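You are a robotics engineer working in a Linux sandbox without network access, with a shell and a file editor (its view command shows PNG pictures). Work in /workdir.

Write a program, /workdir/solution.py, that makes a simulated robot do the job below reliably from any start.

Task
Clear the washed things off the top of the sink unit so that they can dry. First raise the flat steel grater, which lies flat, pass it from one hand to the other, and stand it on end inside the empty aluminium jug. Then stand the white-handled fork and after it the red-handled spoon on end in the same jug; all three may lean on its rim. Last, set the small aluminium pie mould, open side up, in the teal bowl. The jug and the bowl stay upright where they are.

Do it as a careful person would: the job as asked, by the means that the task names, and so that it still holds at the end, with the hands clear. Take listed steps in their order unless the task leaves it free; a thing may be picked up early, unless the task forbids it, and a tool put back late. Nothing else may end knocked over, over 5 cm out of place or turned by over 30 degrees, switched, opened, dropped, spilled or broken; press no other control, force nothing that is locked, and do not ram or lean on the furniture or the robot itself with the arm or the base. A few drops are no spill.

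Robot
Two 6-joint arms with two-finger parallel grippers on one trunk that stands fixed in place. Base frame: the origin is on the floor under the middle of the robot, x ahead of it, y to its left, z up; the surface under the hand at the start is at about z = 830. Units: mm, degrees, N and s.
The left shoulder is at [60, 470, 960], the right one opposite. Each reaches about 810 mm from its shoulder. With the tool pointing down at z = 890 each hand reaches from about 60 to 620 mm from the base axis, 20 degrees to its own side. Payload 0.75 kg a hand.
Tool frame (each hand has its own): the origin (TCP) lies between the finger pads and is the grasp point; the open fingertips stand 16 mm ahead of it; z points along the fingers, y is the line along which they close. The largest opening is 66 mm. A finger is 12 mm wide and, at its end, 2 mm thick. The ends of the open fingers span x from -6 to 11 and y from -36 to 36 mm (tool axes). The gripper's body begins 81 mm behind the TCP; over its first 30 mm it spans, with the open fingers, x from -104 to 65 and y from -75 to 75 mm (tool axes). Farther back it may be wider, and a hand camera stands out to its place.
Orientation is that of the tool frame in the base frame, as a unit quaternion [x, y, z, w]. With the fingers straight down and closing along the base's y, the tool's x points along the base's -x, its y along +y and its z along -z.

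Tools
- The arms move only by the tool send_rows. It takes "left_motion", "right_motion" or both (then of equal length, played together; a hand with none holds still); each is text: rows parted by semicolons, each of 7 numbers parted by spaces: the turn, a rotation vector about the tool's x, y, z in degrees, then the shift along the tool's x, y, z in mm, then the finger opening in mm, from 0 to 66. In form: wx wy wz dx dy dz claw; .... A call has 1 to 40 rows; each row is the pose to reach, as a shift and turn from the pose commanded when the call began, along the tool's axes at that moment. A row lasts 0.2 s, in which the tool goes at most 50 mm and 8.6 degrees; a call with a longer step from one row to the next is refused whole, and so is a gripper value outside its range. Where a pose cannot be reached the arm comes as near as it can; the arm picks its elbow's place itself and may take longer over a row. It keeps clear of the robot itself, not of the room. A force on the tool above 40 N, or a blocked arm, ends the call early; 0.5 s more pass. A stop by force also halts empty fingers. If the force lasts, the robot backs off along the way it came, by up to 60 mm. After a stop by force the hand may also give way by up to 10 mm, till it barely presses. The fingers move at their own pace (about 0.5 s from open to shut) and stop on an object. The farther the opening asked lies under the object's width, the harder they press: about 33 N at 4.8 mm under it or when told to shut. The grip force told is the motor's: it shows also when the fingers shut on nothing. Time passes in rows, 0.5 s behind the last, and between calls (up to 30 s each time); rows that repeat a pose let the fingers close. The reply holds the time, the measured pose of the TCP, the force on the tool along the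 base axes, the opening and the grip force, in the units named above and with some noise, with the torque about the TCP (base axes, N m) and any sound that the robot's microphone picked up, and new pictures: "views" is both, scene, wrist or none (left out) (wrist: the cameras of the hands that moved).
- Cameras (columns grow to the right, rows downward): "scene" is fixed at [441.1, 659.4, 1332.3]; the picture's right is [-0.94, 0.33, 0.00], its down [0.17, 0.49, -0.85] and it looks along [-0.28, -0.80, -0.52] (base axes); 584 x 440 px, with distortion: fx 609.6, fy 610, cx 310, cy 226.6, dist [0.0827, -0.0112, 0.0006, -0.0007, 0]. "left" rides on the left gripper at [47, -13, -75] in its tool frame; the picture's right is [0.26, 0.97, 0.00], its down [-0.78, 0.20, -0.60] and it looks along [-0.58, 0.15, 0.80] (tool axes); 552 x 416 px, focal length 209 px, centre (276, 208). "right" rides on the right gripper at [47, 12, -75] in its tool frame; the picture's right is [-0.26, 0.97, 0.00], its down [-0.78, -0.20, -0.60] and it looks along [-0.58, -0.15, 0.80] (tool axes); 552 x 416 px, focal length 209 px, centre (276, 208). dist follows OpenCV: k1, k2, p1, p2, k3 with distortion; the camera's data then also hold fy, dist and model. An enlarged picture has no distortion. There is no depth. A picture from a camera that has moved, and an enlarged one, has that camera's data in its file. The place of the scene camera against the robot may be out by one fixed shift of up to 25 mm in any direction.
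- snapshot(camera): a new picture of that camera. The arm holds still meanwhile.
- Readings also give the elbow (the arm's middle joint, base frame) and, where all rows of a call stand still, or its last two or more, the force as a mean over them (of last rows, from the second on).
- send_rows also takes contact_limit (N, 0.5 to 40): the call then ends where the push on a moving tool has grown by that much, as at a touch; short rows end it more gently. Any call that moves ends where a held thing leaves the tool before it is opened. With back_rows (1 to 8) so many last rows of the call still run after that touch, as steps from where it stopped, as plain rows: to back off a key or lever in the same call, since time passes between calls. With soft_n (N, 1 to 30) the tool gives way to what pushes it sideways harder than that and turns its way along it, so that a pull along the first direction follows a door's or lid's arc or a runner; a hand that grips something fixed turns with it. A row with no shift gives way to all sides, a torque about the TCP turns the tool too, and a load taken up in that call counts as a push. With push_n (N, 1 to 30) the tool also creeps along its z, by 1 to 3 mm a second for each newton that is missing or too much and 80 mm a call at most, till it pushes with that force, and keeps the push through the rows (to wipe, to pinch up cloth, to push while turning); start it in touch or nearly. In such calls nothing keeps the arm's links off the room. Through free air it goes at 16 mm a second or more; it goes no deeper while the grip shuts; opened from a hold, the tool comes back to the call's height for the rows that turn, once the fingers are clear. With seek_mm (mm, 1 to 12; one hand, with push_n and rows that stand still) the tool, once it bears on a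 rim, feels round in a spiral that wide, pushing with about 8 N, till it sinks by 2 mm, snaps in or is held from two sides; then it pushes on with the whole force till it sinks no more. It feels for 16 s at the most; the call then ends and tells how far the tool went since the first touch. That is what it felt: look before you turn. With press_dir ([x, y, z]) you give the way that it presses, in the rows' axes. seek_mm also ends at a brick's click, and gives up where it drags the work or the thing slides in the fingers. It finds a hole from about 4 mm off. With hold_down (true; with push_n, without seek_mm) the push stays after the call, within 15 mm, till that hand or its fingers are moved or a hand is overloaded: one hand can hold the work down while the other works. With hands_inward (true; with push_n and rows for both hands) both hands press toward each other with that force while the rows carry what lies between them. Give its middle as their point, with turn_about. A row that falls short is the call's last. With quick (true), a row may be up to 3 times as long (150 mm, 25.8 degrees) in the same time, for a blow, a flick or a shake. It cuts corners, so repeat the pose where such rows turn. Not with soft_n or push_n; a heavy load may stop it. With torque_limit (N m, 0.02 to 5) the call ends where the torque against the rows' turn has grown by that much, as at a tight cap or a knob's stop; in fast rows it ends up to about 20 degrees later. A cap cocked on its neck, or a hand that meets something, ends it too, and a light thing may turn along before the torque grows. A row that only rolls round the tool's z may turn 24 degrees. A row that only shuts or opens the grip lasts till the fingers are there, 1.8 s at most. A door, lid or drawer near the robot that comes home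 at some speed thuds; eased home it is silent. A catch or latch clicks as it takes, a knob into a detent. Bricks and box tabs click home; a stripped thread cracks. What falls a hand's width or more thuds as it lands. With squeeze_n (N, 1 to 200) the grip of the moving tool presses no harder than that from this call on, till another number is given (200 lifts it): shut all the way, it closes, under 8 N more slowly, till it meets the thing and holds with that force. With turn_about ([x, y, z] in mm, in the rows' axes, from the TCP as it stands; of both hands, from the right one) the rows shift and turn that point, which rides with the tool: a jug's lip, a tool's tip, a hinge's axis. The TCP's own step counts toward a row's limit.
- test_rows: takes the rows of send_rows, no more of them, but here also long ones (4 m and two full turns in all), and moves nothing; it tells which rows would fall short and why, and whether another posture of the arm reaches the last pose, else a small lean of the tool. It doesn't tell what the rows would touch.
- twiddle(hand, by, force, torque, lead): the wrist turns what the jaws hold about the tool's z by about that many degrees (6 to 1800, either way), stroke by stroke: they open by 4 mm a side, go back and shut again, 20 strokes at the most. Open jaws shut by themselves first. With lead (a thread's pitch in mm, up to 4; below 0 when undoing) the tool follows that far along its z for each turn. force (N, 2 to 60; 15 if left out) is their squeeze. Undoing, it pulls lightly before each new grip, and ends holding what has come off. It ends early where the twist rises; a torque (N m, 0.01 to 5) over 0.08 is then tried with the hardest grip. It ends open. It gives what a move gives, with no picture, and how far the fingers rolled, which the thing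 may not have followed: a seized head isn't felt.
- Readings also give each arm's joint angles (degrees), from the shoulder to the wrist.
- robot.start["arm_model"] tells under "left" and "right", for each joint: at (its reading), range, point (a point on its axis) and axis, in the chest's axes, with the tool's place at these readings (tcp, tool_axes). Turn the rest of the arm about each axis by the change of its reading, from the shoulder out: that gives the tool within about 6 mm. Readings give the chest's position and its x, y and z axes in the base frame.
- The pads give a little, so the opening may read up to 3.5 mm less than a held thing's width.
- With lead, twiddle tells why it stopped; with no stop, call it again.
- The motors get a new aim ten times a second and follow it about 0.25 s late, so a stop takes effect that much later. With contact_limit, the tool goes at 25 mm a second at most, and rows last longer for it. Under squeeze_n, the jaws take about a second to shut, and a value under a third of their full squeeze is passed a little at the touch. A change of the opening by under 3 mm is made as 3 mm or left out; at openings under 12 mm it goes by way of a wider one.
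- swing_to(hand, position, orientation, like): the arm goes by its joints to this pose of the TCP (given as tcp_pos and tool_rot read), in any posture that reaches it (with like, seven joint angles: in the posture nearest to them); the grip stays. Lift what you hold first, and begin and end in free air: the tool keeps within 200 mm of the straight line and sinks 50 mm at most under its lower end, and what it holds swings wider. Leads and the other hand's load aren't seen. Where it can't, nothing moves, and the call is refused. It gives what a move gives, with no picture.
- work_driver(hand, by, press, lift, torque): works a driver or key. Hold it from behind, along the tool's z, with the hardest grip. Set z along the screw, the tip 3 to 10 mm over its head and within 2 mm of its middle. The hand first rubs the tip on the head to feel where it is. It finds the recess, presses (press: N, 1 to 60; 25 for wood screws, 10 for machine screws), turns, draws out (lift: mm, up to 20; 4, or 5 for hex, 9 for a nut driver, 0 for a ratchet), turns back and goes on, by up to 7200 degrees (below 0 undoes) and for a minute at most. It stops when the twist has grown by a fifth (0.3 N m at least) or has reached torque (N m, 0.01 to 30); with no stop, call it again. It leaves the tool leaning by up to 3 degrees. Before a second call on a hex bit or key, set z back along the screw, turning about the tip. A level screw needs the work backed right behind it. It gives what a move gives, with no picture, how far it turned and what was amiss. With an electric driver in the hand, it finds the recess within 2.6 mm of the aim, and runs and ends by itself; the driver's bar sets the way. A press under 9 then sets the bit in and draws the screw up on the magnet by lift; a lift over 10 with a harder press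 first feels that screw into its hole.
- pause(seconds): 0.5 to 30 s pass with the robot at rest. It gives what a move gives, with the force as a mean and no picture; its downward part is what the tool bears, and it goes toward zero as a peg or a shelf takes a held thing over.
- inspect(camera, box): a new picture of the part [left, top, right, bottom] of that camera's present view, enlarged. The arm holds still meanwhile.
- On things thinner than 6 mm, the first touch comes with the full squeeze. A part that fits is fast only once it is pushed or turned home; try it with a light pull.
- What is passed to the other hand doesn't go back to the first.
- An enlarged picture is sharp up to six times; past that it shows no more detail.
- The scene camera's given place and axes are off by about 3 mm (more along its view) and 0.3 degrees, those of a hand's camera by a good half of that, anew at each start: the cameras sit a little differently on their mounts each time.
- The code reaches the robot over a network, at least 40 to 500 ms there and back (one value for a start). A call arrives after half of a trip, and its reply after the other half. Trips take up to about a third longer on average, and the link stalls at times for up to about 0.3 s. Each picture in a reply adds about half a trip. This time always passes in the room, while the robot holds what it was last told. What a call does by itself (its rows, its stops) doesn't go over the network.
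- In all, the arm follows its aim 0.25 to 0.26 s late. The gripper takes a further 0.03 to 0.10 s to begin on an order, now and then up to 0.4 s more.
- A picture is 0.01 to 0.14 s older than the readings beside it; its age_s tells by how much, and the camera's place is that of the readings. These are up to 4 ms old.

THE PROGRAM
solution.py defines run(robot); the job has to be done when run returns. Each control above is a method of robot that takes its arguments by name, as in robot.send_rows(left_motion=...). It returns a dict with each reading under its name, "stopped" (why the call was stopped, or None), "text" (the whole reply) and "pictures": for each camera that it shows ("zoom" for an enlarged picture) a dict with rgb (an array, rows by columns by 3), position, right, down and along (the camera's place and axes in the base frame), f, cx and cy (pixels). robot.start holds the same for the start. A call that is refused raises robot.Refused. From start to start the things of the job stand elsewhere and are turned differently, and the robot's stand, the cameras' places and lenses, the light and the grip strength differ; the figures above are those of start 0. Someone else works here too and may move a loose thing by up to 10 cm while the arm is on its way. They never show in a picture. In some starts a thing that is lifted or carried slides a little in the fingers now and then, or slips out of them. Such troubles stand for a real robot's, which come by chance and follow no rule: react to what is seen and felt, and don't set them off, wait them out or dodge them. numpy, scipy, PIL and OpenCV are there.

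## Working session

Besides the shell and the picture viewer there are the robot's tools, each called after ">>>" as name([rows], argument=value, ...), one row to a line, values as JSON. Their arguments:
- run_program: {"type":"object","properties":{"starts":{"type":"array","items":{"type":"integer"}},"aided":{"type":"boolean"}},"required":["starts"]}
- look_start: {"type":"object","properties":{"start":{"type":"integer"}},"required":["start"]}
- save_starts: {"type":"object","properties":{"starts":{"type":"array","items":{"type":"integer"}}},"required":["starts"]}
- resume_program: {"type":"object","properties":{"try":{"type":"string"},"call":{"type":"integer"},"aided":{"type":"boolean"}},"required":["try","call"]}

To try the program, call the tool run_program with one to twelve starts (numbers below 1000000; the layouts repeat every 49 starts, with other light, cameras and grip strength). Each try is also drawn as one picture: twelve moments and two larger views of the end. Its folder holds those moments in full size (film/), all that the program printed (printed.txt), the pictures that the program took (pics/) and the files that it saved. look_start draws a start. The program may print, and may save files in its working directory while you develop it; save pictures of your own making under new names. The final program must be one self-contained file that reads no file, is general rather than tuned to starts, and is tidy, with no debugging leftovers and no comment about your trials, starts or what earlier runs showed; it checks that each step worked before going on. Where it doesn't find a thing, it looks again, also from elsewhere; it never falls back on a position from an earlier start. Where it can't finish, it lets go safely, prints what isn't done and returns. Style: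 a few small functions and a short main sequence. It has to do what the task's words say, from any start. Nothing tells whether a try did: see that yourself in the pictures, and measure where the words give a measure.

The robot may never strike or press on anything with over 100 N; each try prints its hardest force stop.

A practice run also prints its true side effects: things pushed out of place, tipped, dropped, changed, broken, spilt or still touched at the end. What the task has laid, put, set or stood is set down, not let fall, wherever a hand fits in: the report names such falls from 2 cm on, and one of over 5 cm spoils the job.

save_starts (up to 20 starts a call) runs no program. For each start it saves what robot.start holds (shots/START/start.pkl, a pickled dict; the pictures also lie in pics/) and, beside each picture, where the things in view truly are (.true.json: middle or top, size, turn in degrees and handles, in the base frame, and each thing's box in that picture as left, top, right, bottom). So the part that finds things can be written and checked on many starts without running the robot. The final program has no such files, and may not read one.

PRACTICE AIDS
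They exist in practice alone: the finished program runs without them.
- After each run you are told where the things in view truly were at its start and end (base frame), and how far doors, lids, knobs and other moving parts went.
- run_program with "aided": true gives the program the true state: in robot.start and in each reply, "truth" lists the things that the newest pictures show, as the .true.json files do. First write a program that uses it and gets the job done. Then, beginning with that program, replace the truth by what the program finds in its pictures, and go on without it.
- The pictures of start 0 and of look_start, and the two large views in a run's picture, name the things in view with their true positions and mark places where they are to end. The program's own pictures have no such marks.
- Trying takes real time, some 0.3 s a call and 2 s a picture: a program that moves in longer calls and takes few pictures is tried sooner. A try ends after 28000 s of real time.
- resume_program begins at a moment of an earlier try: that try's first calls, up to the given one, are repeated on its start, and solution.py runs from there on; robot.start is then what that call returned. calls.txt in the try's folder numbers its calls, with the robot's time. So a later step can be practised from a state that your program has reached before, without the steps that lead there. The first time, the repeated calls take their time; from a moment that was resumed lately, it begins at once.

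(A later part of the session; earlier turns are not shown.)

>>> run_program(starts=[50,55,56,59,61,62,63,65,67,72,76,87], aided=true)

```text
start 50: the program ran to its end; ended at 541 s after 171 calls; force stops 0; side effects: none; picture: runs/019_start50/film.png
truly, at the start (base frame, mm): flat grater middle [468.0, 80.0, 835.0], turned -90.0 degrees; caneco top [352.0, -38.0, 834.0], turned -171.0 degrees; fork middle [430.0, 182.0, 833.0], turned 149.0 degrees; spoon middle [380.0, -169.0, 834.0], turned 176.0 degrees; pie mould middle [308.0, -237.0, 842.0], turned -178.0 degrees; bowl middle [399.0, -441.0, 855.0], turned -91.0 degrees; aluminium jug middle [334.0, -41.0, 888.0], turned -171.0 degrees; lid middle [460.0, -260.0, 856.0], turned -90.0 degrees; lid middle [580.0, -220.0, 965.0], turned -160.0 degrees; food tub middle [460.0, -260.0, 844.0], turned -90.0 degrees; pepper jar middle [580.0, -280.0, 1155.0], turned -100.0 degrees; paprika jar middle [580.0, -180.0, 1175.0], turned -160.0 degrees; palm jar middle [580.0, -350.0, 1150.0], turned -40.0 degrees; lid middle [580.0, -335.0, 955.0], turned -100.0 degrees; chillies jar middle [580.0, -220.0, 899.0], turned -160.0 degrees; guava jar middle [580.0, -335.0, 894.0], turned -100.0 degrees
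truly, at the end (base frame, mm): flat grater middle [374.0, -38.0, 914.0], turned -91.0 degrees; caneco top [352.0, -38.0, 834.0], turned -171.0 degrees; fork middle [327.0, -15.0, 925.0], turned 139.0 degrees; spoon middle [323.0, -54.0, 918.0], turned 41.0 degrees; pie mould middle [397.0, -438.0, 846.0], turned 140.0 degrees; bowl middle [400.0, -441.0, 855.0], turned -91.0 degrees; cumin jar middle [580.0, -430.0, 1145.0], turned 20.0 degrees; palm jar middle [580.0, -350.0, 1150.0], turned -40.0 degrees; pepper jar middle [580.0, -280.0, 1155.0], turned -100.0 degrees; lid middle [580.0, -445.0, 975.0], turned -40.0 degrees; lid middle [460.0, -260.0, 856.0], turned -90.0 degrees; lid middle [580.0, -335.0, 955.0], turned -100.0 degrees; food tub middle [460.0, -260.0, 844.0], turned -90.0 degrees; lid middle [580.0, -220.0, 965.0], turned -160.0 degrees; paprika jar middle [580.0, -180.0, 1175.0], turned -160.0 degrees; pasta jar middle [580.0, -445.0, 904.0], turned -40.0 degrees
truly, parts that move: kettle switch turns from 0 (shut) to 14 (open) degrees: 0 at the start, 0 to 0 on the way, 0 at the end; kettle lid turns from 0 (shut) to 82 (open) degrees: -0 at the start, -0 to -0 on the way, -0 at the end; top black drawer slides from 0 (shut) to 336 (open) mm: 0 at the start, 0 to 0 on the way, 0 at the end
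Trouble: the fork is not where it should be
All put away.

start 55: the program ran to its end; ended at 532 s after 172 calls; force stops 0; side effects: none; picture: runs/019_start55/film.png
truly, at the start (base frame, mm): flat grater middle [418.0, 80.0, 835.0], turned -90.0 degrees; caneco top [357.0, -25.0, 834.0], turned -28.0 degrees; fork middle [342.0, 157.0, 833.0], turned 4.0 degrees; spoon middle [330.0, -145.0, 834.0], turned -178.0 degrees; pie mould middle [269.0, -254.0, 842.0], turned 170.0 degrees; bowl middle [298.0, -434.0, 855.0], turned -97.0 degrees; pepper jar middle [530.0, -280.0, 1155.0], turned -100.0 degrees; palm jar middle [530.0, -350.0, 1150.0], turned -40.0 degrees; lid middle [530.0, -220.0, 965.0], turned -160.0 degrees; paprika jar middle [530.0, -180.0, 1175.0], turned -160.0 degrees; lid middle [530.0, -335.0, 955.0], turned -100.0 degrees; cumin jar middle [530.0, -430.0, 1145.0], turned 20.0 degrees; aluminium jug middle [373.0, -33.0, 888.0], turned -28.0 degrees; lid middle [410.0, -260.0, 856.0], turned -90.0 degrees; lid middle [530.0, -445.0, 975.0], turned -40.0 degrees; food tub middle [410.0, -260.0, 844.0], turned -90.0 degrees
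truly, at the end (base frame, mm): flat grater middle [380.0, -25.0, 915.0], turned -93.0 degrees; caneco top [357.0, -25.0, 834.0], turned -28.0 degrees; fork middle [336.0, 3.0, 925.0], turned -49.0 degrees; spoon middle [327.0, -39.0, 918.0], turned 29.0 degrees; pie mould middle [290.0, -432.0, 846.0], turned 162.0 degrees; bowl middle [298.0, -434.0, 855.0], turned -97.0 degrees; cumin jar middle [530.0, -430.0, 1145.0], turned 20.0 degrees; palm jar middle [530.0, -350.0, 1150.0], turned -40.0 degrees; pepper jar middle [530.0, -280.0, 1155.0], turned -100.0 degrees; lid middle [530.0, -445.0, 975.0], turned -40.0 degrees; lid middle [530.0, -335.0, 955.0], turned -100.0 degrees; lid middle [410.0, -260.0, 856.0], turned -90.0 degrees; food tub middle [410.0, -260.0, 844.0], turned -90.0 degrees; lid middle [530.0, -220.0, 965.0], turned -160.0 degrees; paprika jar middle [530.0, -180.0, 1175.0], turned -160.0 degrees; pasta jar middle [530.0, -445.0, 904.0], turned -40.0 degrees
truly, parts that move: kettle switch turns from 0 (shut) to 14 (open) degrees: 0 at the start, 0 to 0 on the way, 0 at the end; kettle lid turns from 0 (shut) to 82 (open) degrees: -0 at the start, -0 to -0 on the way, -0 at the end; top black drawer slides from 0 (shut) to 336 (open) mm: 0 at the start, 0 to 0 on the way, 0 at the end
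Trouble: the fork is not where it should be
All put away.

start 56: the program ran to its end; ended at 439 s after 156 calls; force stops 0; side effects: none; picture: runs/019_start56/film.png
truly, at the start (base frame, mm): flat grater middle [418.0, 80.0, 835.0], turned -90.0 degrees; fork middle [341.0, 177.0, 833.0], turned -166.0 degrees; spoon middle [336.0, -170.0, 834.0], turned 0.0 degrees; pie mould middle [263.0, -267.0, 842.0], turned 17.0 degrees; bowl middle [317.0, -469.0, 855.0], turned 61.0 degrees; aluminium jug middle [370.0, -38.0, 888.0], turned 136.0 degrees; kettle switch middle [486.0, -2.0, 868.0], turned to 0.0 degrees (shut 0.0, open 14.0); lid middle [410.0, -260.0, 856.0], turned -90.0 degrees; kettle lid middle [595.0, 13.0, 1045.0], turned to -0.0 degrees (shut 0.0, open 82.0); lid middle [530.0, -220.0, 965.0], turned -160.0 degrees; pepper jar middle [530.0, -280.0, 1155.0], turned -100.0 degrees; lid middle [530.0, -335.0, 955.0], turned -100.0 degrees; palm jar middle [530.0, -350.0, 1150.0], turned -40.0 degrees; kettle middle [585.0, -13.0, 944.0], turned -110.0 degrees; paprika jar middle [530.0, -180.0, 1175.0], turned -160.0 degrees; guava jar middle [530.0, -335.0, 894.0], turned -100.0 degrees
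truly, at the end (base frame, mm): flat grater middle [405.0, -45.0, 914.0], turned -77.0 degrees; caneco top [383.0, -50.0, 834.0], turned 136.0 degrees; fork middle [352.0, -33.0, 925.0], turned -29.0 degrees; spoon middle [368.0, -80.0, 919.0], turned 68.0 degrees; pie mould middle [323.0, -464.0, 846.0], turned 44.0 degrees; bowl middle [318.0, -469.0, 855.0], turned 60.0 degrees; cumin jar middle [530.0, -430.0, 1145.0], turned 20.0 degrees; palm jar middle [530.0, -350.0, 1150.0], turned -40.0 degrees; pepper jar middle [530.0, -280.0, 1155.0], turned -100.0 degrees; lid middle [530.0, -445.0, 975.0], turned -40.0 degrees; lid middle [530.0, -335.0, 955.0], turned -100.0 degrees; lid middle [410.0, -260.0, 856.0], turned -90.0 degrees; food tub middle [410.0, -260.0, 844.0], turned -90.0 degrees; lid middle [530.0, -220.0, 965.0], turned -160.0 degrees; paprika jar middle [530.0, -180.0, 1175.0], turned -160.0 degrees; pasta jar middle [530.0, -445.0, 904.0], turned -40.0 degrees
truly, parts that move: kettle switch turns from 0 (shut) to 14 (open) degrees: 0 at the start, 0 to 0 on the way, 0 at the end; kettle lid turns from 0 (shut) to 82 (open) degrees: -0 at the start, -0 to -0 on the way, -0 at the end; kitchen tap lever turns from 0 (shut) to 90 (open) degrees: 0 at the start, 0 to 0 on the way, 0 at the end; top black drawer slides from 0 (shut) to 336 (open) mm: 0 at the start, 0 to 0 on the way, 0 at the end
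All put away.

start 59: the program ran to its end; ended at 505 s after 163 calls; force stops 0; side effects: none; picture: runs/019_start59/film.png
truly, at the start (base frame, mm): flat grater middle [418.0, 80.0, 835.0], turned -90.0 degrees; caneco top [365.0, -27.0, 834.0], turned -102.0 degrees; fork middle [369.0, 159.0, 833.0], turned -179.0 degrees; spoon middle [353.0, -166.0, 834.0], turned 4.0 degrees; pie mould middle [273.0, -284.0, 842.0], turned 98.0 degrees; bowl middle [382.0, -425.0, 855.0], turned -100.0 degrees; aluminium jug middle [361.0, -45.0, 888.0], turned -102.0 degrees; kettle switch middle [486.0, -2.0, 868.0], turned to 0.0 degrees (shut 0.0, open 14.0); kettle lid middle [595.0, 13.0, 1045.0], turned to -0.0 degrees (shut 0.0, open 82.0); paprika jar middle [530.0, -180.0, 1175.0], turned -160.0 degrees; kettle middle [585.0, -13.0, 944.0], turned -110.0 degrees; pepper jar middle [530.0, -280.0, 1155.0], turned -100.0 degrees; palm jar middle [530.0, -350.0, 1150.0], turned -40.0 degrees; lid middle [530.0, -220.0, 965.0], turned -160.0 degrees; kettle base middle [596.0, 17.0, 841.0], turned -110.0 degrees; lid middle [410.0, -260.0, 856.0], turned -90.0 degrees
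truly, at the end (base frame, mm): flat grater middle [382.0, -32.0, 915.0], turned -106.0 degrees; caneco top [360.0, -26.0, 834.0], turned -104.0 degrees; fork middle [340.0, 0.0, 924.0], turned -46.0 degrees; spoon middle [331.0, -42.0, 919.0], turned 28.0 degrees; pie mould middle [390.0, -414.0, 846.0], turned 179.0 degrees; bowl middle [382.0, -425.0, 855.0], turned -100.0 degrees; cumin jar middle [530.0, -430.0, 1145.0], turned 20.0 degrees; palm jar middle [530.0, -350.0, 1150.0], turned -40.0 degrees; pepper jar middle [530.0, -280.0, 1155.0], turned -100.0 degrees; lid middle [530.0, -445.0, 975.0], turned -40.0 degrees; lid middle [530.0, -335.0, 955.0], turned -100.0 degrees; lid middle [410.0, -260.0, 856.0], turned -90.0 degrees; food tub middle [410.0, -260.0, 844.0], turned -90.0 degrees; lid middle [530.0, -220.0, 965.0], turned -160.0 degrees; paprika jar middle [530.0, -180.0, 1175.0], turned -160.0 degrees; pasta jar middle [530.0, -445.0, 904.0], turned -40.0 degrees
truly, parts that move: kettle switch turns from 0 (shut) to 14 (open) degrees: 0 at the start, 0 to 0 on the way, 0 at the end; kettle lid turns from 0 (shut) to 82 (open) degrees: -0 at the start, -0 to -0 on the way, -0 at the end; top black drawer slides from 0 (shut) to 336 (open) mm: 0 at the start, 0 to 0 on the way, 0 at the end
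All put away.

start 61: the program ran to its end; ended at 497 s after 173 calls; force stops 0; side effects: none; picture: runs/019_start61/film.png
truly, at the start (base frame, mm): flat grater middle [418.0, 80.0, 835.0], turned -90.0 degrees; caneco top [321.0, -62.0, 834.0], turned 13.0 degrees; fork middle [284.0, 170.0, 833.0], turned -75.0 degrees; spoon middle [338.0, -183.0, 834.0], turned 0.0 degrees; pie mould middle [293.0, -246.0, 842.0], turned -1.0 degrees; bowl middle [357.0, -472.0, 855.0], turned 53.0 degrees; aluminium jug middle [339.0, -58.0, 888.0], turned 13.0 degrees; pepper jar middle [530.0, -280.0, 1155.0], turned -100.0 degrees; palm jar middle [530.0, -350.0, 1150.0], turned -40.0 degrees; kettle switch middle [486.0, -2.0, 868.0], turned to 0.0 degrees (shut 0.0, open 14.0); cumin jar middle [530.0, -430.0, 1145.0], turned 20.0 degrees; paprika jar middle [530.0, -180.0, 1175.0], turned -160.0 degrees; kettle lid middle [595.0, 13.0, 1045.0], turned to -0.0 degrees (shut 0.0, open 82.0); lid middle [530.0, -335.0, 955.0], turned -100.0 degrees; lid middle [530.0, -220.0, 965.0], turned -160.0 degrees; kettle middle [585.0, -13.0, 944.0], turned -110.0 degrees
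truly, at the end (base frame, mm): flat grater middle [341.0, -65.0, 914.0], turned -99.0 degrees; caneco top [321.0, -62.0, 834.0], turned 13.0 degrees; fork middle [295.0, -40.0, 924.0], turned -38.0 degrees; spoon middle [291.0, -78.0, 919.0], turned 23.0 degrees; pie mould middle [357.0, -470.0, 846.0], turned -61.0 degrees; bowl middle [357.0, -472.0, 855.0], turned 53.0 degrees; cumin jar middle [530.0, -430.0, 1145.0], turned 20.0 degrees; palm jar middle [530.0, -350.0, 1150.0], turned -40.0 degrees; pepper jar middle [530.0, -280.0, 1155.0], turned -100.0 degrees; lid middle [530.0, -445.0, 975.0], turned -40.0 degrees; lid middle [530.0, -335.0, 955.0], turned -100.0 degrees; lid middle [410.0, -260.0, 856.0], turned -90.0 degrees; food tub middle [410.0, -260.0, 844.0], turned -90.0 degrees; paprika jar middle [530.0, -180.0, 1175.0], turned -160.0 degrees; lid middle [530.0, -220.0, 965.0], turned -160.0 degrees; guava jar middle [530.0, -335.0, 894.0], turned -100.0 degrees
truly, parts that move: kettle switch turns from 0 (shut) to 14 (open) degrees: 0 at the start, 0 to 0 on the way, 0 at the end; kettle lid turns from 0 (shut) to 82 (open) degrees: -0 at the start, -0 to -0 on the way, -0 at the end; top black drawer slides from 0 (shut) to 336 (open) mm: 0 at the start, 0 to 0 on the way, 0 at the end
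Trouble: the fork is not where it should be
All put away.

start 62: the program ran to its end; ended at 559 s after 198 calls; force stops 0; side effects: none; picture: runs/019_start62/film.png
truly, at the start (base frame, mm): flat grater middle [418.0, 30.0, 835.0], turned -90.0 degrees; caneco top [315.0, -114.0, 834.0], turned -157.0 degrees; fork middle [361.0, 142.0, 833.0], turned 162.0 degrees; spoon middle [336.0, -220.0, 834.0], turned 0.0 degrees; pie mould middle [296.0, -288.0, 842.0], turned 15.0 degrees; bowl middle [277.0, -450.0, 855.0], turned 88.0 degrees; aluminium jug middle [298.0, -121.0, 888.0], turned -157.0 degrees; lid middle [410.0, -310.0, 856.0], turned -90.0 degrees; lid middle [530.0, -270.0, 965.0], turned -160.0 degrees; food tub middle [410.0, -310.0, 844.0], turned -90.0 degrees; paprika jar middle [530.0, -230.0, 1175.0], turned -160.0 degrees; lid middle [530.0, -385.0, 955.0], turned -100.0 degrees; palm jar middle [530.0, -400.0, 1150.0], turned -40.0 degrees; kettle switch middle [486.0, -52.0, 868.0], turned to 0.0 degrees (shut 0.0, open 14.0); chillies jar middle [530.0, -270.0, 899.0], turned -160.0 degrees; guava jar middle [530.0, -385.0, 894.0], turned -100.0 degrees
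truly, at the end (base frame, mm): flat grater middle [337.0, -123.0, 915.0], turned -111.0 degrees; caneco top [315.0, -114.0, 834.0], turned -157.0 degrees; fork middle [293.0, -87.0, 925.0], turned -49.0 degrees; spoon middle [284.0, -128.0, 919.0], turned 31.0 degrees; pie mould middle [277.0, -452.0, 846.0], turned -105.0 degrees; bowl middle [277.0, -450.0, 855.0], turned 88.0 degrees; palm jar middle [530.0, -400.0, 1150.0], turned -40.0 degrees; pepper jar middle [530.0, -330.0, 1155.0], turned -100.0 degrees; cumin jar middle [530.0, -480.0, 1145.0], turned 20.0 degrees; lid middle [410.0, -310.0, 856.0], turned -90.0 degrees; lid middle [530.0, -385.0, 955.0], turned -100.0 degrees; lid middle [530.0, -495.0, 975.0], turned -40.0 degrees; paprika jar middle [530.0, -230.0, 1175.0], turned -160.0 degrees; food tub middle [410.0, -310.0, 844.0], turned -90.0 degrees; lid middle [530.0, -270.0, 965.0], turned -160.0 degrees; guava jar middle [530.0, -385.0, 894.0], turned -100.0 degrees
truly, parts that move: kettle switch turns from 0 (shut) to 14 (open) degrees: 0 at the start, 0 to 0 on the way, 0 at the end; kettle lid turns from 0 (shut) to 82 (open) degrees: -0 at the start, -0 to -0 on the way, -0 at the end; top black drawer slides from 0 (shut) to 336 (open) mm: 0 at the start, 0 to 0 on the way, 0 at the end
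Trouble: the grater slipped out of the left hand
Trouble: the grater is not where it should be
Trouble: the mould is not where it should be
All put away.

start 63: the program ran to its end; ended at 548 s after 175 calls; force stops 0; side effects: none; picture: runs/019_start63/film.png
truly, at the start (base frame, mm): flat grater middle [468.0, 80.0, 835.0], turned -90.0 degrees; fork middle [419.0, 148.0, 833.0], turned 3.0 degrees; spoon middle [368.0, -176.0, 834.0], turned -3.0 degrees; pie mould middle [354.0, -279.0, 842.0], turned -8.0 degrees; bowl middle [332.0, -395.0, 855.0], turned -173.0 degrees; aluminium jug middle [358.0, -89.0, 888.0], turned -180.0 degrees; paprika jar middle [580.0, -180.0, 1175.0], turned -160.0 degrees; pepper jar middle [580.0, -280.0, 1155.0], turned -100.0 degrees; lid middle [460.0, -260.0, 856.0], turned -90.0 degrees; kettle switch middle [536.0, -2.0, 868.0], turned to 0.0 degrees (shut 0.0, open 14.0); palm jar middle [580.0, -350.0, 1150.0], turned -40.0 degrees; lid middle [580.0, -220.0, 965.0], turned -160.0 degrees; food tub middle [460.0, -260.0, 844.0], turned -90.0 degrees; kettle lid middle [645.0, 13.0, 1045.0], turned to -0.0 degrees (shut 0.0, open 82.0); lid middle [580.0, -335.0, 955.0], turned -100.0 degrees; cumin jar middle [580.0, -430.0, 1145.0], turned 20.0 degrees
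truly, at the end (base frame, mm): flat grater middle [402.0, -89.0, 916.0], turned -91.0 degrees; caneco top [376.0, -89.0, 834.0], turned -180.0 degrees; fork middle [349.0, -65.0, 926.0], turned -50.0 degrees; spoon middle [347.0, -102.0, 918.0], turned 20.0 degrees; pie mould middle [332.0, -396.0, 846.0], turned -77.0 degrees; bowl middle [332.0, -395.0, 855.0], turned -173.0 degrees; cumin jar middle [580.0, -430.0, 1145.0], turned 20.0 degrees; palm jar middle [580.0, -350.0, 1150.0], turned -40.0 degrees; pepper jar middle [580.0, -280.0, 1155.0], turned -100.0 degrees; lid middle [580.0, -445.0, 975.0], turned -40.0 degrees; lid middle [460.0, -260.0, 856.0], turned -90.0 degrees; lid middle [580.0, -335.0, 955.0], turned -100.0 degrees; food tub middle [460.0, -260.0, 844.0], turned -90.0 degrees; paprika jar middle [580.0, -180.0, 1175.0], turned -160.0 degrees; lid middle [580.0, -220.0, 965.0], turned -160.0 degrees; guava jar middle [580.0, -335.0, 894.0], turned -100.0 degrees
truly, parts that move: kettle switch turns from 0 (shut) to 14 (open) degrees: 0 at the start, 0 to 0 on the way, 0 at the end; kettle lid turns from 0 (shut) to 82 (open) degrees: -0 at the start, -0 to -0 on the way, -0 at the end; top black drawer slides from 0 (shut) to 336 (open) mm: 0 at the start, 0 to 0 on the way, 0 at the end
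Trouble: the grater slipped out of the left hand
All put away.

start 65: the program ran to its end; ended at 555 s after 187 calls; force stops 1, the hardest at 40 N; side effects: none; picture: runs/019_start65/film.png
truly, at the start (base frame, mm): flat grater middle [418.0, 30.0, 835.0], turned -90.0 degrees; caneco top [368.0, -127.0, 834.0], turned -171.0 degrees; fork middle [290.0, 77.0, 833.0], turned -94.0 degrees; spoon middle [336.0, -220.0, 834.0], turned 0.0 degrees; pie mould middle [270.0, -290.0, 842.0], turned -88.0 degrees; bowl middle [306.0, -512.0, 855.0], turned -108.0 degrees; palm jar middle [530.0, -400.0, 1150.0], turned -40.0 degrees; cumin jar middle [530.0, -480.0, 1145.0], turned 20.0 degrees; pepper jar middle [530.0, -330.0, 1155.0], turned -100.0 degrees; lid middle [530.0, -385.0, 955.0], turned -100.0 degrees; lid middle [530.0, -495.0, 975.0], turned -40.0 degrees; lid middle [410.0, -310.0, 856.0], turned -90.0 degrees; paprika jar middle [530.0, -230.0, 1175.0], turned -160.0 degrees; food tub middle [410.0, -310.0, 844.0], turned -90.0 degrees; lid middle [530.0, -270.0, 965.0], turned -160.0 degrees; guava jar middle [530.0, -385.0, 894.0], turned -100.0 degrees
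truly, at the end (base frame, mm): flat grater middle [392.0, -129.0, 915.0], turned -95.0 degrees; caneco top [368.0, -127.0, 834.0], turned -171.0 degrees; fork middle [343.0, -109.0, 922.0], turned -39.0 degrees; spoon middle [353.0, -157.0, 919.0], turned 61.0 degrees; pie mould middle [304.0, -512.0, 846.0], turned -68.0 degrees; bowl middle [306.0, -512.0, 855.0], turned -108.0 degrees; palm jar middle [530.0, -400.0, 1150.0], turned -40.0 degrees; pepper jar middle [530.0, -330.0, 1155.0], turned -100.0 degrees; cumin jar middle [530.0, -480.0, 1145.0], turned 20.0 degrees; lid middle [410.0, -310.0, 856.0], turned -90.0 degrees; lid middle [530.0, -385.0, 955.0], turned -100.0 degrees; lid middle [530.0, -495.0, 975.0], turned -40.0 degrees; food tub middle [410.0, -310.0, 844.0], turned -90.0 degrees; paprika jar middle [530.0, -230.0, 1175.0], turned -160.0 degrees; lid middle [530.0, -270.0, 965.0], turned -160.0 degrees; guava jar middle [530.0, -385.0, 894.0], turned -100.0 degrees
truly, parts that move: kettle lid turns from 0 (shut) to 82 (open) degrees: -0 at the start, -0 to -0 on the way, -0 at the end; kettle switch turns from 0 (shut) to 14 (open) degrees: 0 at the start, 0 to 0 on the way, 0 at the end; top black drawer slides from 0 (shut) to 336 (open) mm: 0 at the start, 0 to 0 on the way, 0 at the end
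Trouble: the fork slipped out of the left hand
Trouble: the right arm was stopped in row 2 (right hand): the force on the tool passed its limit at 40 N (the readings are from after the stop); the commanded pose is now the measured one
All put away.

start 67: the program ran to its end; ended at 670 s after 232 calls; force stops 0; side effects: none; picture: runs/019_start67/film.png
truly, at the start (base frame, mm): flat grater middle [418.0, 30.0, 835.0], turned -90.0 degrees; caneco top [382.0, -68.0, 834.0], turned -69.0 degrees; fork middle [319.0, 137.0, 833.0], turned 24.0 degrees; spoon middle [259.0, -167.0, 834.0], turned -101.0 degrees; pie mould middle [284.0, -307.0, 842.0], turned 178.0 degrees; bowl middle [334.0, -442.0, 855.0], turned 166.0 degrees; aluminium jug middle [389.0, -85.0, 888.0], turned -69.0 degrees; pepper jar middle [530.0, -330.0, 1155.0], turned -100.0 degrees; palm jar middle [530.0, -400.0, 1150.0], turned -40.0 degrees; cumin jar middle [530.0, -480.0, 1145.0], turned 20.0 degrees; paprika jar middle [530.0, -230.0, 1175.0], turned -160.0 degrees; lid middle [530.0, -385.0, 955.0], turned -100.0 degrees; lid middle [530.0, -270.0, 965.0], turned -160.0 degrees; kettle switch middle [486.0, -52.0, 868.0], turned to 0.0 degrees (shut 0.0, open 14.0); lid middle [530.0, -495.0, 975.0], turned -40.0 degrees; lid middle [410.0, -310.0, 856.0], turned -90.0 degrees
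truly, at the end (base frame, mm): flat grater middle [403.0, -70.0, 914.0], turned -94.0 degrees; caneco top [380.0, -67.0, 834.0], turned -70.0 degrees; fork middle [349.0, -55.0, 924.0], turned -25.0 degrees; spoon middle [364.0, -98.0, 919.0], turned -115.0 degrees; pie mould middle [334.0, -443.0, 846.0], turned 158.0 degrees; bowl middle [334.0, -442.0, 855.0], turned 166.0 degrees; palm jar middle [530.0, -400.0, 1150.0], turned -40.0 degrees; pepper jar middle [530.0, -330.0, 1155.0], turned -100.0 degrees; cumin jar middle [530.0, -480.0, 1145.0], turned 20.0 degrees; lid middle [410.0, -310.0, 856.0], turned -90.0 degrees; lid middle [530.0, -385.0, 955.0], turned -100.0 degrees; lid middle [530.0, -495.0, 975.0], turned -40.0 degrees; food tub middle [410.0, -310.0, 844.0], turned -90.0 degrees; paprika jar middle [530.0, -230.0, 1175.0], turned -160.0 degrees; lid middle [530.0, -270.0, 965.0], turned -160.0 degrees; guava jar middle [530.0, -385.0, 894.0], turned -100.0 degrees
truly, parts that move: kettle switch turns from 0 (shut) to 14 (open) degrees: 0 at the start, 0 to 0 on the way, 0 at the end; kettle lid turns from 0 (shut) to 82 (open) degrees: -0 at the start, -0 to -0 on the way, -0 at the end; kitchen tap lever turns from 0 (shut) to 90 (open) degrees: 0 at the start, 0 to 0 on the way, 0 at the end
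Trouble: the right hand missed the spoon
Trouble: the right hand missed the spoon
Trouble: the spoon is not where it should be
All put away.

start 72: the program ran to its end; ended at 539 s after 159 calls; force stops 0; side effects: none; picture: runs/019_start72/film.png
truly, at the start (base frame, mm): flat grater middle [418.0, 80.0, 835.0], turned -90.0 degrees; fork middle [433.0, 167.0, 833.0], turned -5.0 degrees; spoon middle [253.0, -99.0, 834.0], turned -96.0 degrees; pie mould middle [283.0, -262.0, 842.0], turned -154.0 degrees; bowl middle [359.0, -467.0, 855.0], turned 52.0 degrees; aluminium jug middle [374.0, -43.0, 888.0], turned 95.0 degrees; kettle switch middle [486.0, -2.0, 868.0], turned to 0.0 degrees (shut 0.0, open 14.0); kettle lid middle [595.0, 13.0, 1045.0], turned to -0.0 degrees (shut 0.0, open 82.0); paprika jar middle [530.0, -180.0, 1175.0], turned -160.0 degrees; pepper jar middle [530.0, -280.0, 1155.0], turned -100.0 degrees; kettle middle [585.0, -13.0, 944.0], turned -110.0 degrees; palm jar middle [530.0, -350.0, 1150.0], turned -40.0 degrees; lid middle [530.0, -220.0, 965.0], turned -160.0 degrees; lid middle [410.0, -260.0, 856.0], turned -90.0 degrees; kettle base middle [596.0, 17.0, 841.0], turned -110.0 degrees; food tub middle [410.0, -260.0, 844.0], turned -90.0 degrees
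truly, at the end (base frame, mm): flat grater middle [398.0, -57.0, 915.0], turned -75.0 degrees; caneco top [376.0, -61.0, 834.0], turned 95.0 degrees; fork middle [344.0, -50.0, 924.0], turned -21.0 degrees; spoon middle [362.0, -91.0, 918.0], turned 65.0 degrees; pie mould middle [361.0, -468.0, 846.0], turned -134.0 degrees; bowl middle [359.0, -468.0, 855.0], turned 51.0 degrees; cumin jar middle [530.0, -430.0, 1145.0], turned 20.0 degrees; palm jar middle [530.0, -350.0, 1150.0], turned -40.0 degrees; pepper jar middle [530.0, -280.0, 1155.0], turned -100.0 degrees; lid middle [530.0, -445.0, 975.0], turned -40.0 degrees; lid middle [530.0, -335.0, 955.0], turned -100.0 degrees; lid middle [410.0, -260.0, 856.0], turned -90.0 degrees; food tub middle [410.0, -260.0, 844.0], turned -90.0 degrees; paprika jar middle [530.0, -180.0, 1175.0], turned -160.0 degrees; lid middle [530.0, -220.0, 965.0], turned -160.0 degrees; guava jar middle [530.0, -335.0, 894.0], turned -100.0 degrees
truly, parts that move: kettle switch turns from 0 (shut) to 14 (open) degrees: 0 at the start, 0 to 0 on the way, 0 at the end; kettle lid turns from 0 (shut) to 82 (open) degrees: -0 at the start, -0 to -0 on the way, -0 at the end; top black drawer slides from 0 (shut) to 336 (open) mm: 0 at the start, 0 to 0 on the way, 0 at the end
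All put away.

start 76: the program ran to its end; ended at 510 s after 160 calls; force stops 0; side effects: none; picture: runs/019_start76/film.png
truly, at the start (base frame, mm): flat grater middle [418.0, 30.0, 835.0], turned -90.0 degrees; caneco top [330.0, -69.0, 834.0], turned -14.0 degrees; fork middle [360.0, 147.0, 833.0], turned 174.0 degrees; spoon middle [357.0, -200.0, 834.0], turned 177.0 degrees; pie mould middle [258.0, -306.0, 842.0], turned -119.0 degrees; bowl middle [312.0, -526.0, 855.0], turned -139.0 degrees; aluminium jug middle [348.0, -73.0, 888.0], turned -14.0 degrees; lid middle [410.0, -310.0, 856.0], turned -90.0 degrees; lid middle [530.0, -270.0, 965.0], turned -160.0 degrees; pepper jar middle [530.0, -330.0, 1155.0], turned -100.0 degrees; food tub middle [410.0, -310.0, 844.0], turned -90.0 degrees; paprika jar middle [530.0, -230.0, 1175.0], turned -160.0 degrees; kettle switch middle [486.0, -52.0, 868.0], turned to 0.0 degrees (shut 0.0, open 14.0); lid middle [530.0, -385.0, 955.0], turned -100.0 degrees; chillies jar middle [530.0, -270.0, 899.0], turned -160.0 degrees; guava jar middle [530.0, -385.0, 894.0], turned -100.0 degrees
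truly, at the end (base frame, mm): flat grater middle [351.0, -68.0, 915.0], turned -92.0 degrees; caneco top [330.0, -69.0, 834.0], turned -14.0 degrees; fork middle [308.0, -42.0, 925.0], turned -50.0 degrees; spoon middle [299.0, -82.0, 919.0], turned 24.0 degrees; pie mould middle [310.0, -527.0, 846.0], turned 121.0 degrees; bowl middle [312.0, -526.0, 855.0], turned -139.0 degrees; palm jar middle [530.0, -400.0, 1150.0], turned -40.0 degrees; pepper jar middle [530.0, -330.0, 1155.0], turned -100.0 degrees; cumin jar middle [530.0, -480.0, 1145.0], turned 20.0 degrees; lid middle [410.0, -310.0, 856.0], turned -90.0 degrees; lid middle [530.0, -385.0, 955.0], turned -100.0 degrees; lid middle [530.0, -495.0, 975.0], turned -40.0 degrees; paprika jar middle [530.0, -230.0, 1175.0], turned -160.0 degrees; food tub middle [410.0, -310.0, 844.0], turned -90.0 degrees; lid middle [530.0, -270.0, 965.0], turned -160.0 degrees; guava jar middle [530.0, -385.0, 894.0], turned -100.0 degrees
truly, parts that move: kettle switch turns from 0 (shut) to 14 (open) degrees: 0 at the start, 0 to 0 on the way, 0 at the end; kettle lid turns from 0 (shut) to 82 (open) degrees: -0 at the start, -0 to -0 on the way, -0 at the end; kitchen tap lever turns from 0 (shut) to 90 (open) degrees: 0 at the start, 0 to 0 on the way, 0 at the end
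All put away.

start 87: the program ran to its end; ended at 464 s after 159 calls; force stops 0; side effects: none; picture: runs/019_start87/film.png
truly, at the start (base frame, mm): flat grater middle [418.0, 80.0, 835.0], turned -90.0 degrees; caneco top [316.0, -33.0, 834.0], turned -150.0 degrees; fork middle [346.0, 183.0, 833.0], turned 8.0 degrees; spoon middle [336.0, -170.0, 834.0], turned 0.0 degrees; pie mould middle [283.0, -282.0, 842.0], turned 25.0 degrees; bowl middle [354.0, -423.0, 855.0], turned 166.0 degrees; aluminium jug middle [300.0, -42.0, 888.0], turned -150.0 degrees; palm jar middle [530.0, -350.0, 1150.0], turned -40.0 degrees; cumin jar middle [530.0, -430.0, 1145.0], turned 20.0 degrees; pepper jar middle [530.0, -280.0, 1155.0], turned -100.0 degrees; kettle switch middle [486.0, -2.0, 868.0], turned to 0.0 degrees (shut 0.0, open 14.0); lid middle [530.0, -335.0, 955.0], turned -100.0 degrees; lid middle [530.0, -445.0, 975.0], turned -40.0 degrees; kettle lid middle [595.0, 13.0, 1045.0], turned to -0.0 degrees (shut 0.0, open 82.0); kettle middle [585.0, -13.0, 944.0], turned -110.0 degrees; paprika jar middle [530.0, -180.0, 1175.0], turned -160.0 degrees
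truly, at the end (base frame, mm): flat grater middle [338.0, -40.0, 915.0], turned -107.0 degrees; caneco top [316.0, -33.0, 834.0], turned -150.0 degrees; fork middle [290.0, -11.0, 924.0], turned -42.0 degrees; spoon middle [292.0, -57.0, 919.0], turned 54.0 degrees; pie mould middle [355.0, -422.0, 846.0], turned 25.0 degrees; bowl middle [354.0, -423.0, 855.0], turned 166.0 degrees; cumin jar middle [530.0, -430.0, 1145.0], turned 20.0 degrees; palm jar middle [530.0, -350.0, 1150.0], turned -40.0 degrees; pepper jar middle [530.0, -280.0, 1155.0], turned -100.0 degrees; lid middle [530.0, -445.0, 975.0], turned -40.0 degrees; lid middle [530.0, -335.0, 955.0], turned -100.0 degrees; lid middle [410.0, -260.0, 856.0], turned -90.0 degrees; food tub middle [410.0, -260.0, 844.0], turned -90.0 degrees; lid middle [530.0, -220.0, 965.0], turned -160.0 degrees; paprika jar middle [530.0, -180.0, 1175.0], turned -160.0 degrees; pasta jar middle [530.0, -445.0, 904.0], turned -40.0 degrees
truly, parts that move: kettle switch turns from 0 (shut) to 14 (open) degrees: 0 at the start, 0 to 0 on the way, 0 at the end; kettle lid turns from 0 (shut) to 82 (open) degrees: -0 at the start, -0 to -0 on the way, -0 at the end; kitchen tap lever turns from 0 (shut) to 90 (open) degrees: 0 at the start, 0 to 0 on the way, 0 at the end; top black drawer slides from 0 (shut) to 336 (open) mm: 0 at the start, 0 to 0 on the way, 0 at the end
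All put away.
```

```bash
cd /workdir; grep -B12 -A3 STOPPED runs/019_start65/log.txt | cut -c1-150; echo; grep -A200 "take the spoon" runs/019_start67/log.txt | grep "pick\|touch\|gap\|TROUBLE\|true spoon\|take the" | head -36 | cut -c1-150; echo; grep -h -B0 "\] hold" runs/019_*/log.txt | awk '{printf "%s %s %s/%s; ", $4,$5,$6,$7}'
```

```text
[64 t220]   true grater age 0 [386.0, -133.0, 915.0] yaw -110.0 tilt 13 z [834.0, 996.0] est-true [6.2, 3.0, -3.9]
[71 t239] change grater 20.3
[71 t239]   true grater age 0 [389.0, -135.0, 914.0] yaw -110.0 tilt 16 z [834.0, 995.0] est-true [3.2, 5.0, -2.9]
[71 t239]   true jug age 0 [350.0, -130.0, 888.0] yaw -171.0 tilt 0 z [830.0, 945.0] est-true [5.9, 2.6, 0.0]
[72 t247] cheapest take the fork 0.1
[72 t247] pick left [0.0, 175.0, 0.0, -52.0, 0.0, 15.9] [0.0, 0.0, 0.0, 0.0, 0.0, 0.0]
[74 t254] confirm fork 10.0 10.0 [0.1, -0.1, -0.7]
[74 t254]   true fork age 0 [290.0, 77.0, 833.0] yaw -94.0 tilt 0 z [830.0, 837.0] est-true [3.4, 2.6, 1.0]
[76 t258] confirm fork 10.0 10.0 [0.4, -0.1, -0.3]
[76 t258]   true fork age 0 [290.0, 77.0, 833.0] yaw -94.0 tilt 0 z [830.0, 837.0] est-true [3.4, 2.5, 1.0]
[77 t261] touch [0.7, -0.0, 4.4]
[79 t264] gap fork 11.0
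[80 t267] STOPPED stopped in row 9 (left hand): the held thing left the tool; the commanded pose is now the measured one
[80 t267] TROUBLE the fork slipped out of the left hand
[82 t267]   true jug age 0 [350.0, -130.0, 888.0] yaw -171.0 tilt 0 z [830.0, 945.0] est-true [5.9, 2.6, 0.0]
[82 t267]   true bowl age 0 [306.0, -512.0, 855.0] yaw -108.0 tilt 0 z [830.0, 881.0] est-true [7.2, -0.3, 0.0]
--
[109 t347] step -8 [0.6, 0.1, 5.4]
[111 t348]   true fork age 0 [349.0, -110.0, 924.0] yaw -46.0 tilt 103 z [833.0, 1015.0] est-true [2.1, 8.3, -0.5]
[117 t366] change fork 27.9
[117 t366]   true fork age 0 [343.0, -109.0, 922.0] yaw -39.0 tilt 108 z [833.0, 1011.0] est-true [8.1, 7.3, 1.5]
[117 t366]   true jug age 0 [350.0, -130.0, 888.0] yaw -171.0 tilt 0 z [830.0, 945.0] est-true [5.9, 2.6, 0.0]
[118 t371] cheapest take the spoon 2.2
[118 t371] pick right [0.0, 145.0, 0.0, -44.0, 0.0, 18.4] [0.0, 0.0, 0.0, 0.0, 0.0, 0.0]
[120 t376] confirm spoon 10.0 10.0 [1.7, 0.6, -0.1]
[120 t376]   true spoon age 0 [336.0, -220.0, 834.0] yaw 0.0 tilt 0 z [830.0, 837.0] est-true [5.7, 1.4, 0.0]
[122 t379] confirm spoon 10.0 10.0 [0.5, -0.2, -0.5]
[122 t379]   true spoon age 0 [336.0, -220.0, 834.0] yaw 0.0 tilt 0 z [830.0, 837.0] est-true [7.4, 2.0, 0.0]
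[123 t382] touch [-2.8, 0.4, 3.0]
[124 t383] STOPPED stopped in row 2 (right hand): the force on the tool passed its limit at 40 N (the readings are from after the stop); the commanded
[124 t383] TROUBLE the right arm was stopped in row 2 (right hand): the force on the tool passed its limit at 40 N (the readings are from after the st
[126 t383]   true jug age 0 [350.0, -130.0, 888.0] yaw -171.0 tilt 0 z [830.0, 945.0] est-true [5.9, 2.6, 0.0]
[126 t383]   true bowl age 0 [306.0, -512.0, 855.0] yaw -108.0 tilt 0 z [830.0, 881.0] est-true [7.2, -0.3, 0.0]

[107 t347] cheapest take the spoon 9.5
[107 t347] pick right [179.8, 0.0, 7.9, -44.0, 0.0, 15.5] [16.0, 0.0, 0.0, 0.0, 0.0, 1.7]
[109 t354]   true spoon age 0 [259.0, -167.0, 834.0] yaw -101.0 tilt 0 z [830.0, 837.0] est-true [7.8, 1.2, 0.0]
[111 t358]   true spoon age 0 [259.0, -167.0, 834.0] yaw -101.0 tilt 0 z [830.0, 837.0] est-true [8.0, 0.7, 0.0]
[112 t361] touch [-3.2, 3.0, 4.5]
[113 t362] gap spoon 0.0
[113 t362] TROUBLE the right hand missed the spoon
[115 t362]   true spoon age 0 [262.0, -167.0, 834.0] yaw -100.0 tilt 1 z [830.0, 838.0] est-true [3.9, -0.9, 0.0]
[122 t380]   true spoon age 0 [260.0, -167.0, 834.0] yaw -101.0 tilt 0 z [830.0, 837.0] est-true [7.2, 8.2, 0.0]
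[123 t386] cheapest take the spoon 13.9
[123 t386] pick right [179.8, 0.0, 7.9, -44.0, 0.0, 15.5] [16.0, 0.0, 0.0, 0.0, 0.0, 1.7]
[125 t396]   true spoon age 0 [260.0, -167.0, 834.0] yaw -101.0 tilt 0 z [830.0, 837.0] est-true [7.2, 8.2, 0.0]
[127 t399]   true spoon age 0 [260.0, -167.0, 834.0] yaw -101.0 tilt 0 z [830.0, 837.0] est-true [8.3, 0.9, 0.0]
[128 t402] touch [-1.9, 2.6, 4.9]
[129 t404] gap spoon 0.0
[129 t404] TROUBLE the right hand missed the spoon
[131 t404]   true spoon age 0 [266.0, -168.0, 834.0] yaw -100.0 tilt 1 z [830.0, 838.0] est-true [0.2, -0.7, 0.0]
[138 t420]   true spoon age 0 [269.0, -168.0, 834.0] yaw -102.0 tilt 0 z [830.0, 837.0] est-true [9.1, 1.2, 0.0]
[139 t426] cheapest take the spoon 4.8
[139 t426] pick right [-0.0, -165.0, -0.0, 25.0, 0.0, 16.0] [0.0, 0.0, 0.0, 0.0, 0.0, 0.0]
[141 t440]   true spoon age 0 [269.0, -168.0, 834.0] yaw -102.0 tilt 0 z [830.0, 837.0] est-true [9.1, 1.2, 0.0]
[143 t443]   true spoon age 0 [269.0, -168.0, 834.0] yaw -102.0 tilt 0 z [830.0, 837.0] est-true [7.8, 1.2, 0.0]
[144 t446] touch [0.4, -1.8, 4.0]
[146 t450] gap spoon 10.8
[148 t452]   true spoon age 0 [267.0, -169.0, 879.0] yaw -101.0 tilt 0 z [875.0, 883.0] est-true [9.1, 0.5, 1.6]
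[157 t466]   true spoon age 0 [331.0, -179.0, 834.0] yaw -91.0 tilt 0 z [830.0, 837.0] est-true [9.1, 0.7, 0.2]
[165 t492]   true spoon age 0 [331.0, -179.0, 834.0] yaw -91.0 tilt 0 z [830.0, 837.0] est-true [8.7, 1.2, 0.0]
[166 t500] cheapest take the spoon 46.3
[166 t500] pick right [-0.0, -160.0, -0.0, 54.0, 0.0, 16.1] [0.0, 0.0, 0.0, 0.0, 0.0, 0.0]
[168 t510]   true spoon age 0 [331.0, -179.0, 834.0] yaw -91.0 tilt 0 z [830.0, 837.0] est-true [8.7, 1.2, 0.0]
[170 t514]   true spoon age 0 [255.0, -169.0, 834.0] yaw -77.0 tilt 0 z [830.0, 837.0] est-true [83.7, -8.4, 0.0]
[170 t514] TROUBLE the spoon is not where it should be
[172 t514]   true spoon age 0 [255.0, -169.0, 834.0] yaw -77.0 tilt 0 z [830.0, 837.0] est-true [83.7, -8.4, 0.0]
[177 t527]   true spoon age 0 [255.0, -169.0, 834.0] yaw -77.0 tilt 0 z [830.0, 837.0] est-true [7.9, 0.8, 0.0]
[178 t535] cheapest take the spoon 49.1
[178 t535] pick right [-177.3, -0.0, 31.3, 54.0, 0.0, 17.8] [-8.0, 0.0, 0.0, 0.0, 0.0, 0.8]

fork 3 4.8/4.8;   /; spoon 0 7.4/7.4;   /; fork 0 4.1/4.1;   /; spoon 0 7.0/7.0;   /; fork 0 3.6/3.6;   /; spoon -3 5.7/5.7;   /; fork 0 4.9/4.9;   /; spoon 0 6.4/6.4;   /; fork 0 3.2/3.2;   /; spoon 0 7.4/7.4;   /; fork 0 5.3/5.3;   /; spoon 0 7.5/7.5;   /; fork 0 5.1/5.1;   /; spoon 0 6.8/6.8;   /; fork -3 4.3/4.3;   /; spoon 0 6.1/6.1;   /; fork 0 3.2/3.2;   /; spoon 0 6.5/6.5;   /; fork 0 3.5/3.5;   /; spoon 0 7.3/7.3;   /; fork 0 4.5/4.5;   /; spoon 0 6.9/6.9;   /; fork 0 5.9/5.9;   /; spoon 0 6.8/6.8; 
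```

```bash
cd /workdir && cat dev/build.sh && dev/build.sh final && wc -l solution.py && grep -nE '#dev|note\(|compare\(|peek\(|pickle|truth|open\(' solution.py | head -20; python3 -m py_compile solution.py && echo ok
```

```text
#!/bin/bash
cd /workdir
if [ "$1" = final ]; then cat src/p*.py | grep -v '#dev$' > solution.py
else (cat src/p*.py $1; sed "s/WATCHDOG/${2:-3000}/" dev/rec.py) > solution.py; fi
python3 -m py_compile solution.py && wc -l solution.py
1076 solution.py
1076 solution.py
ok
```

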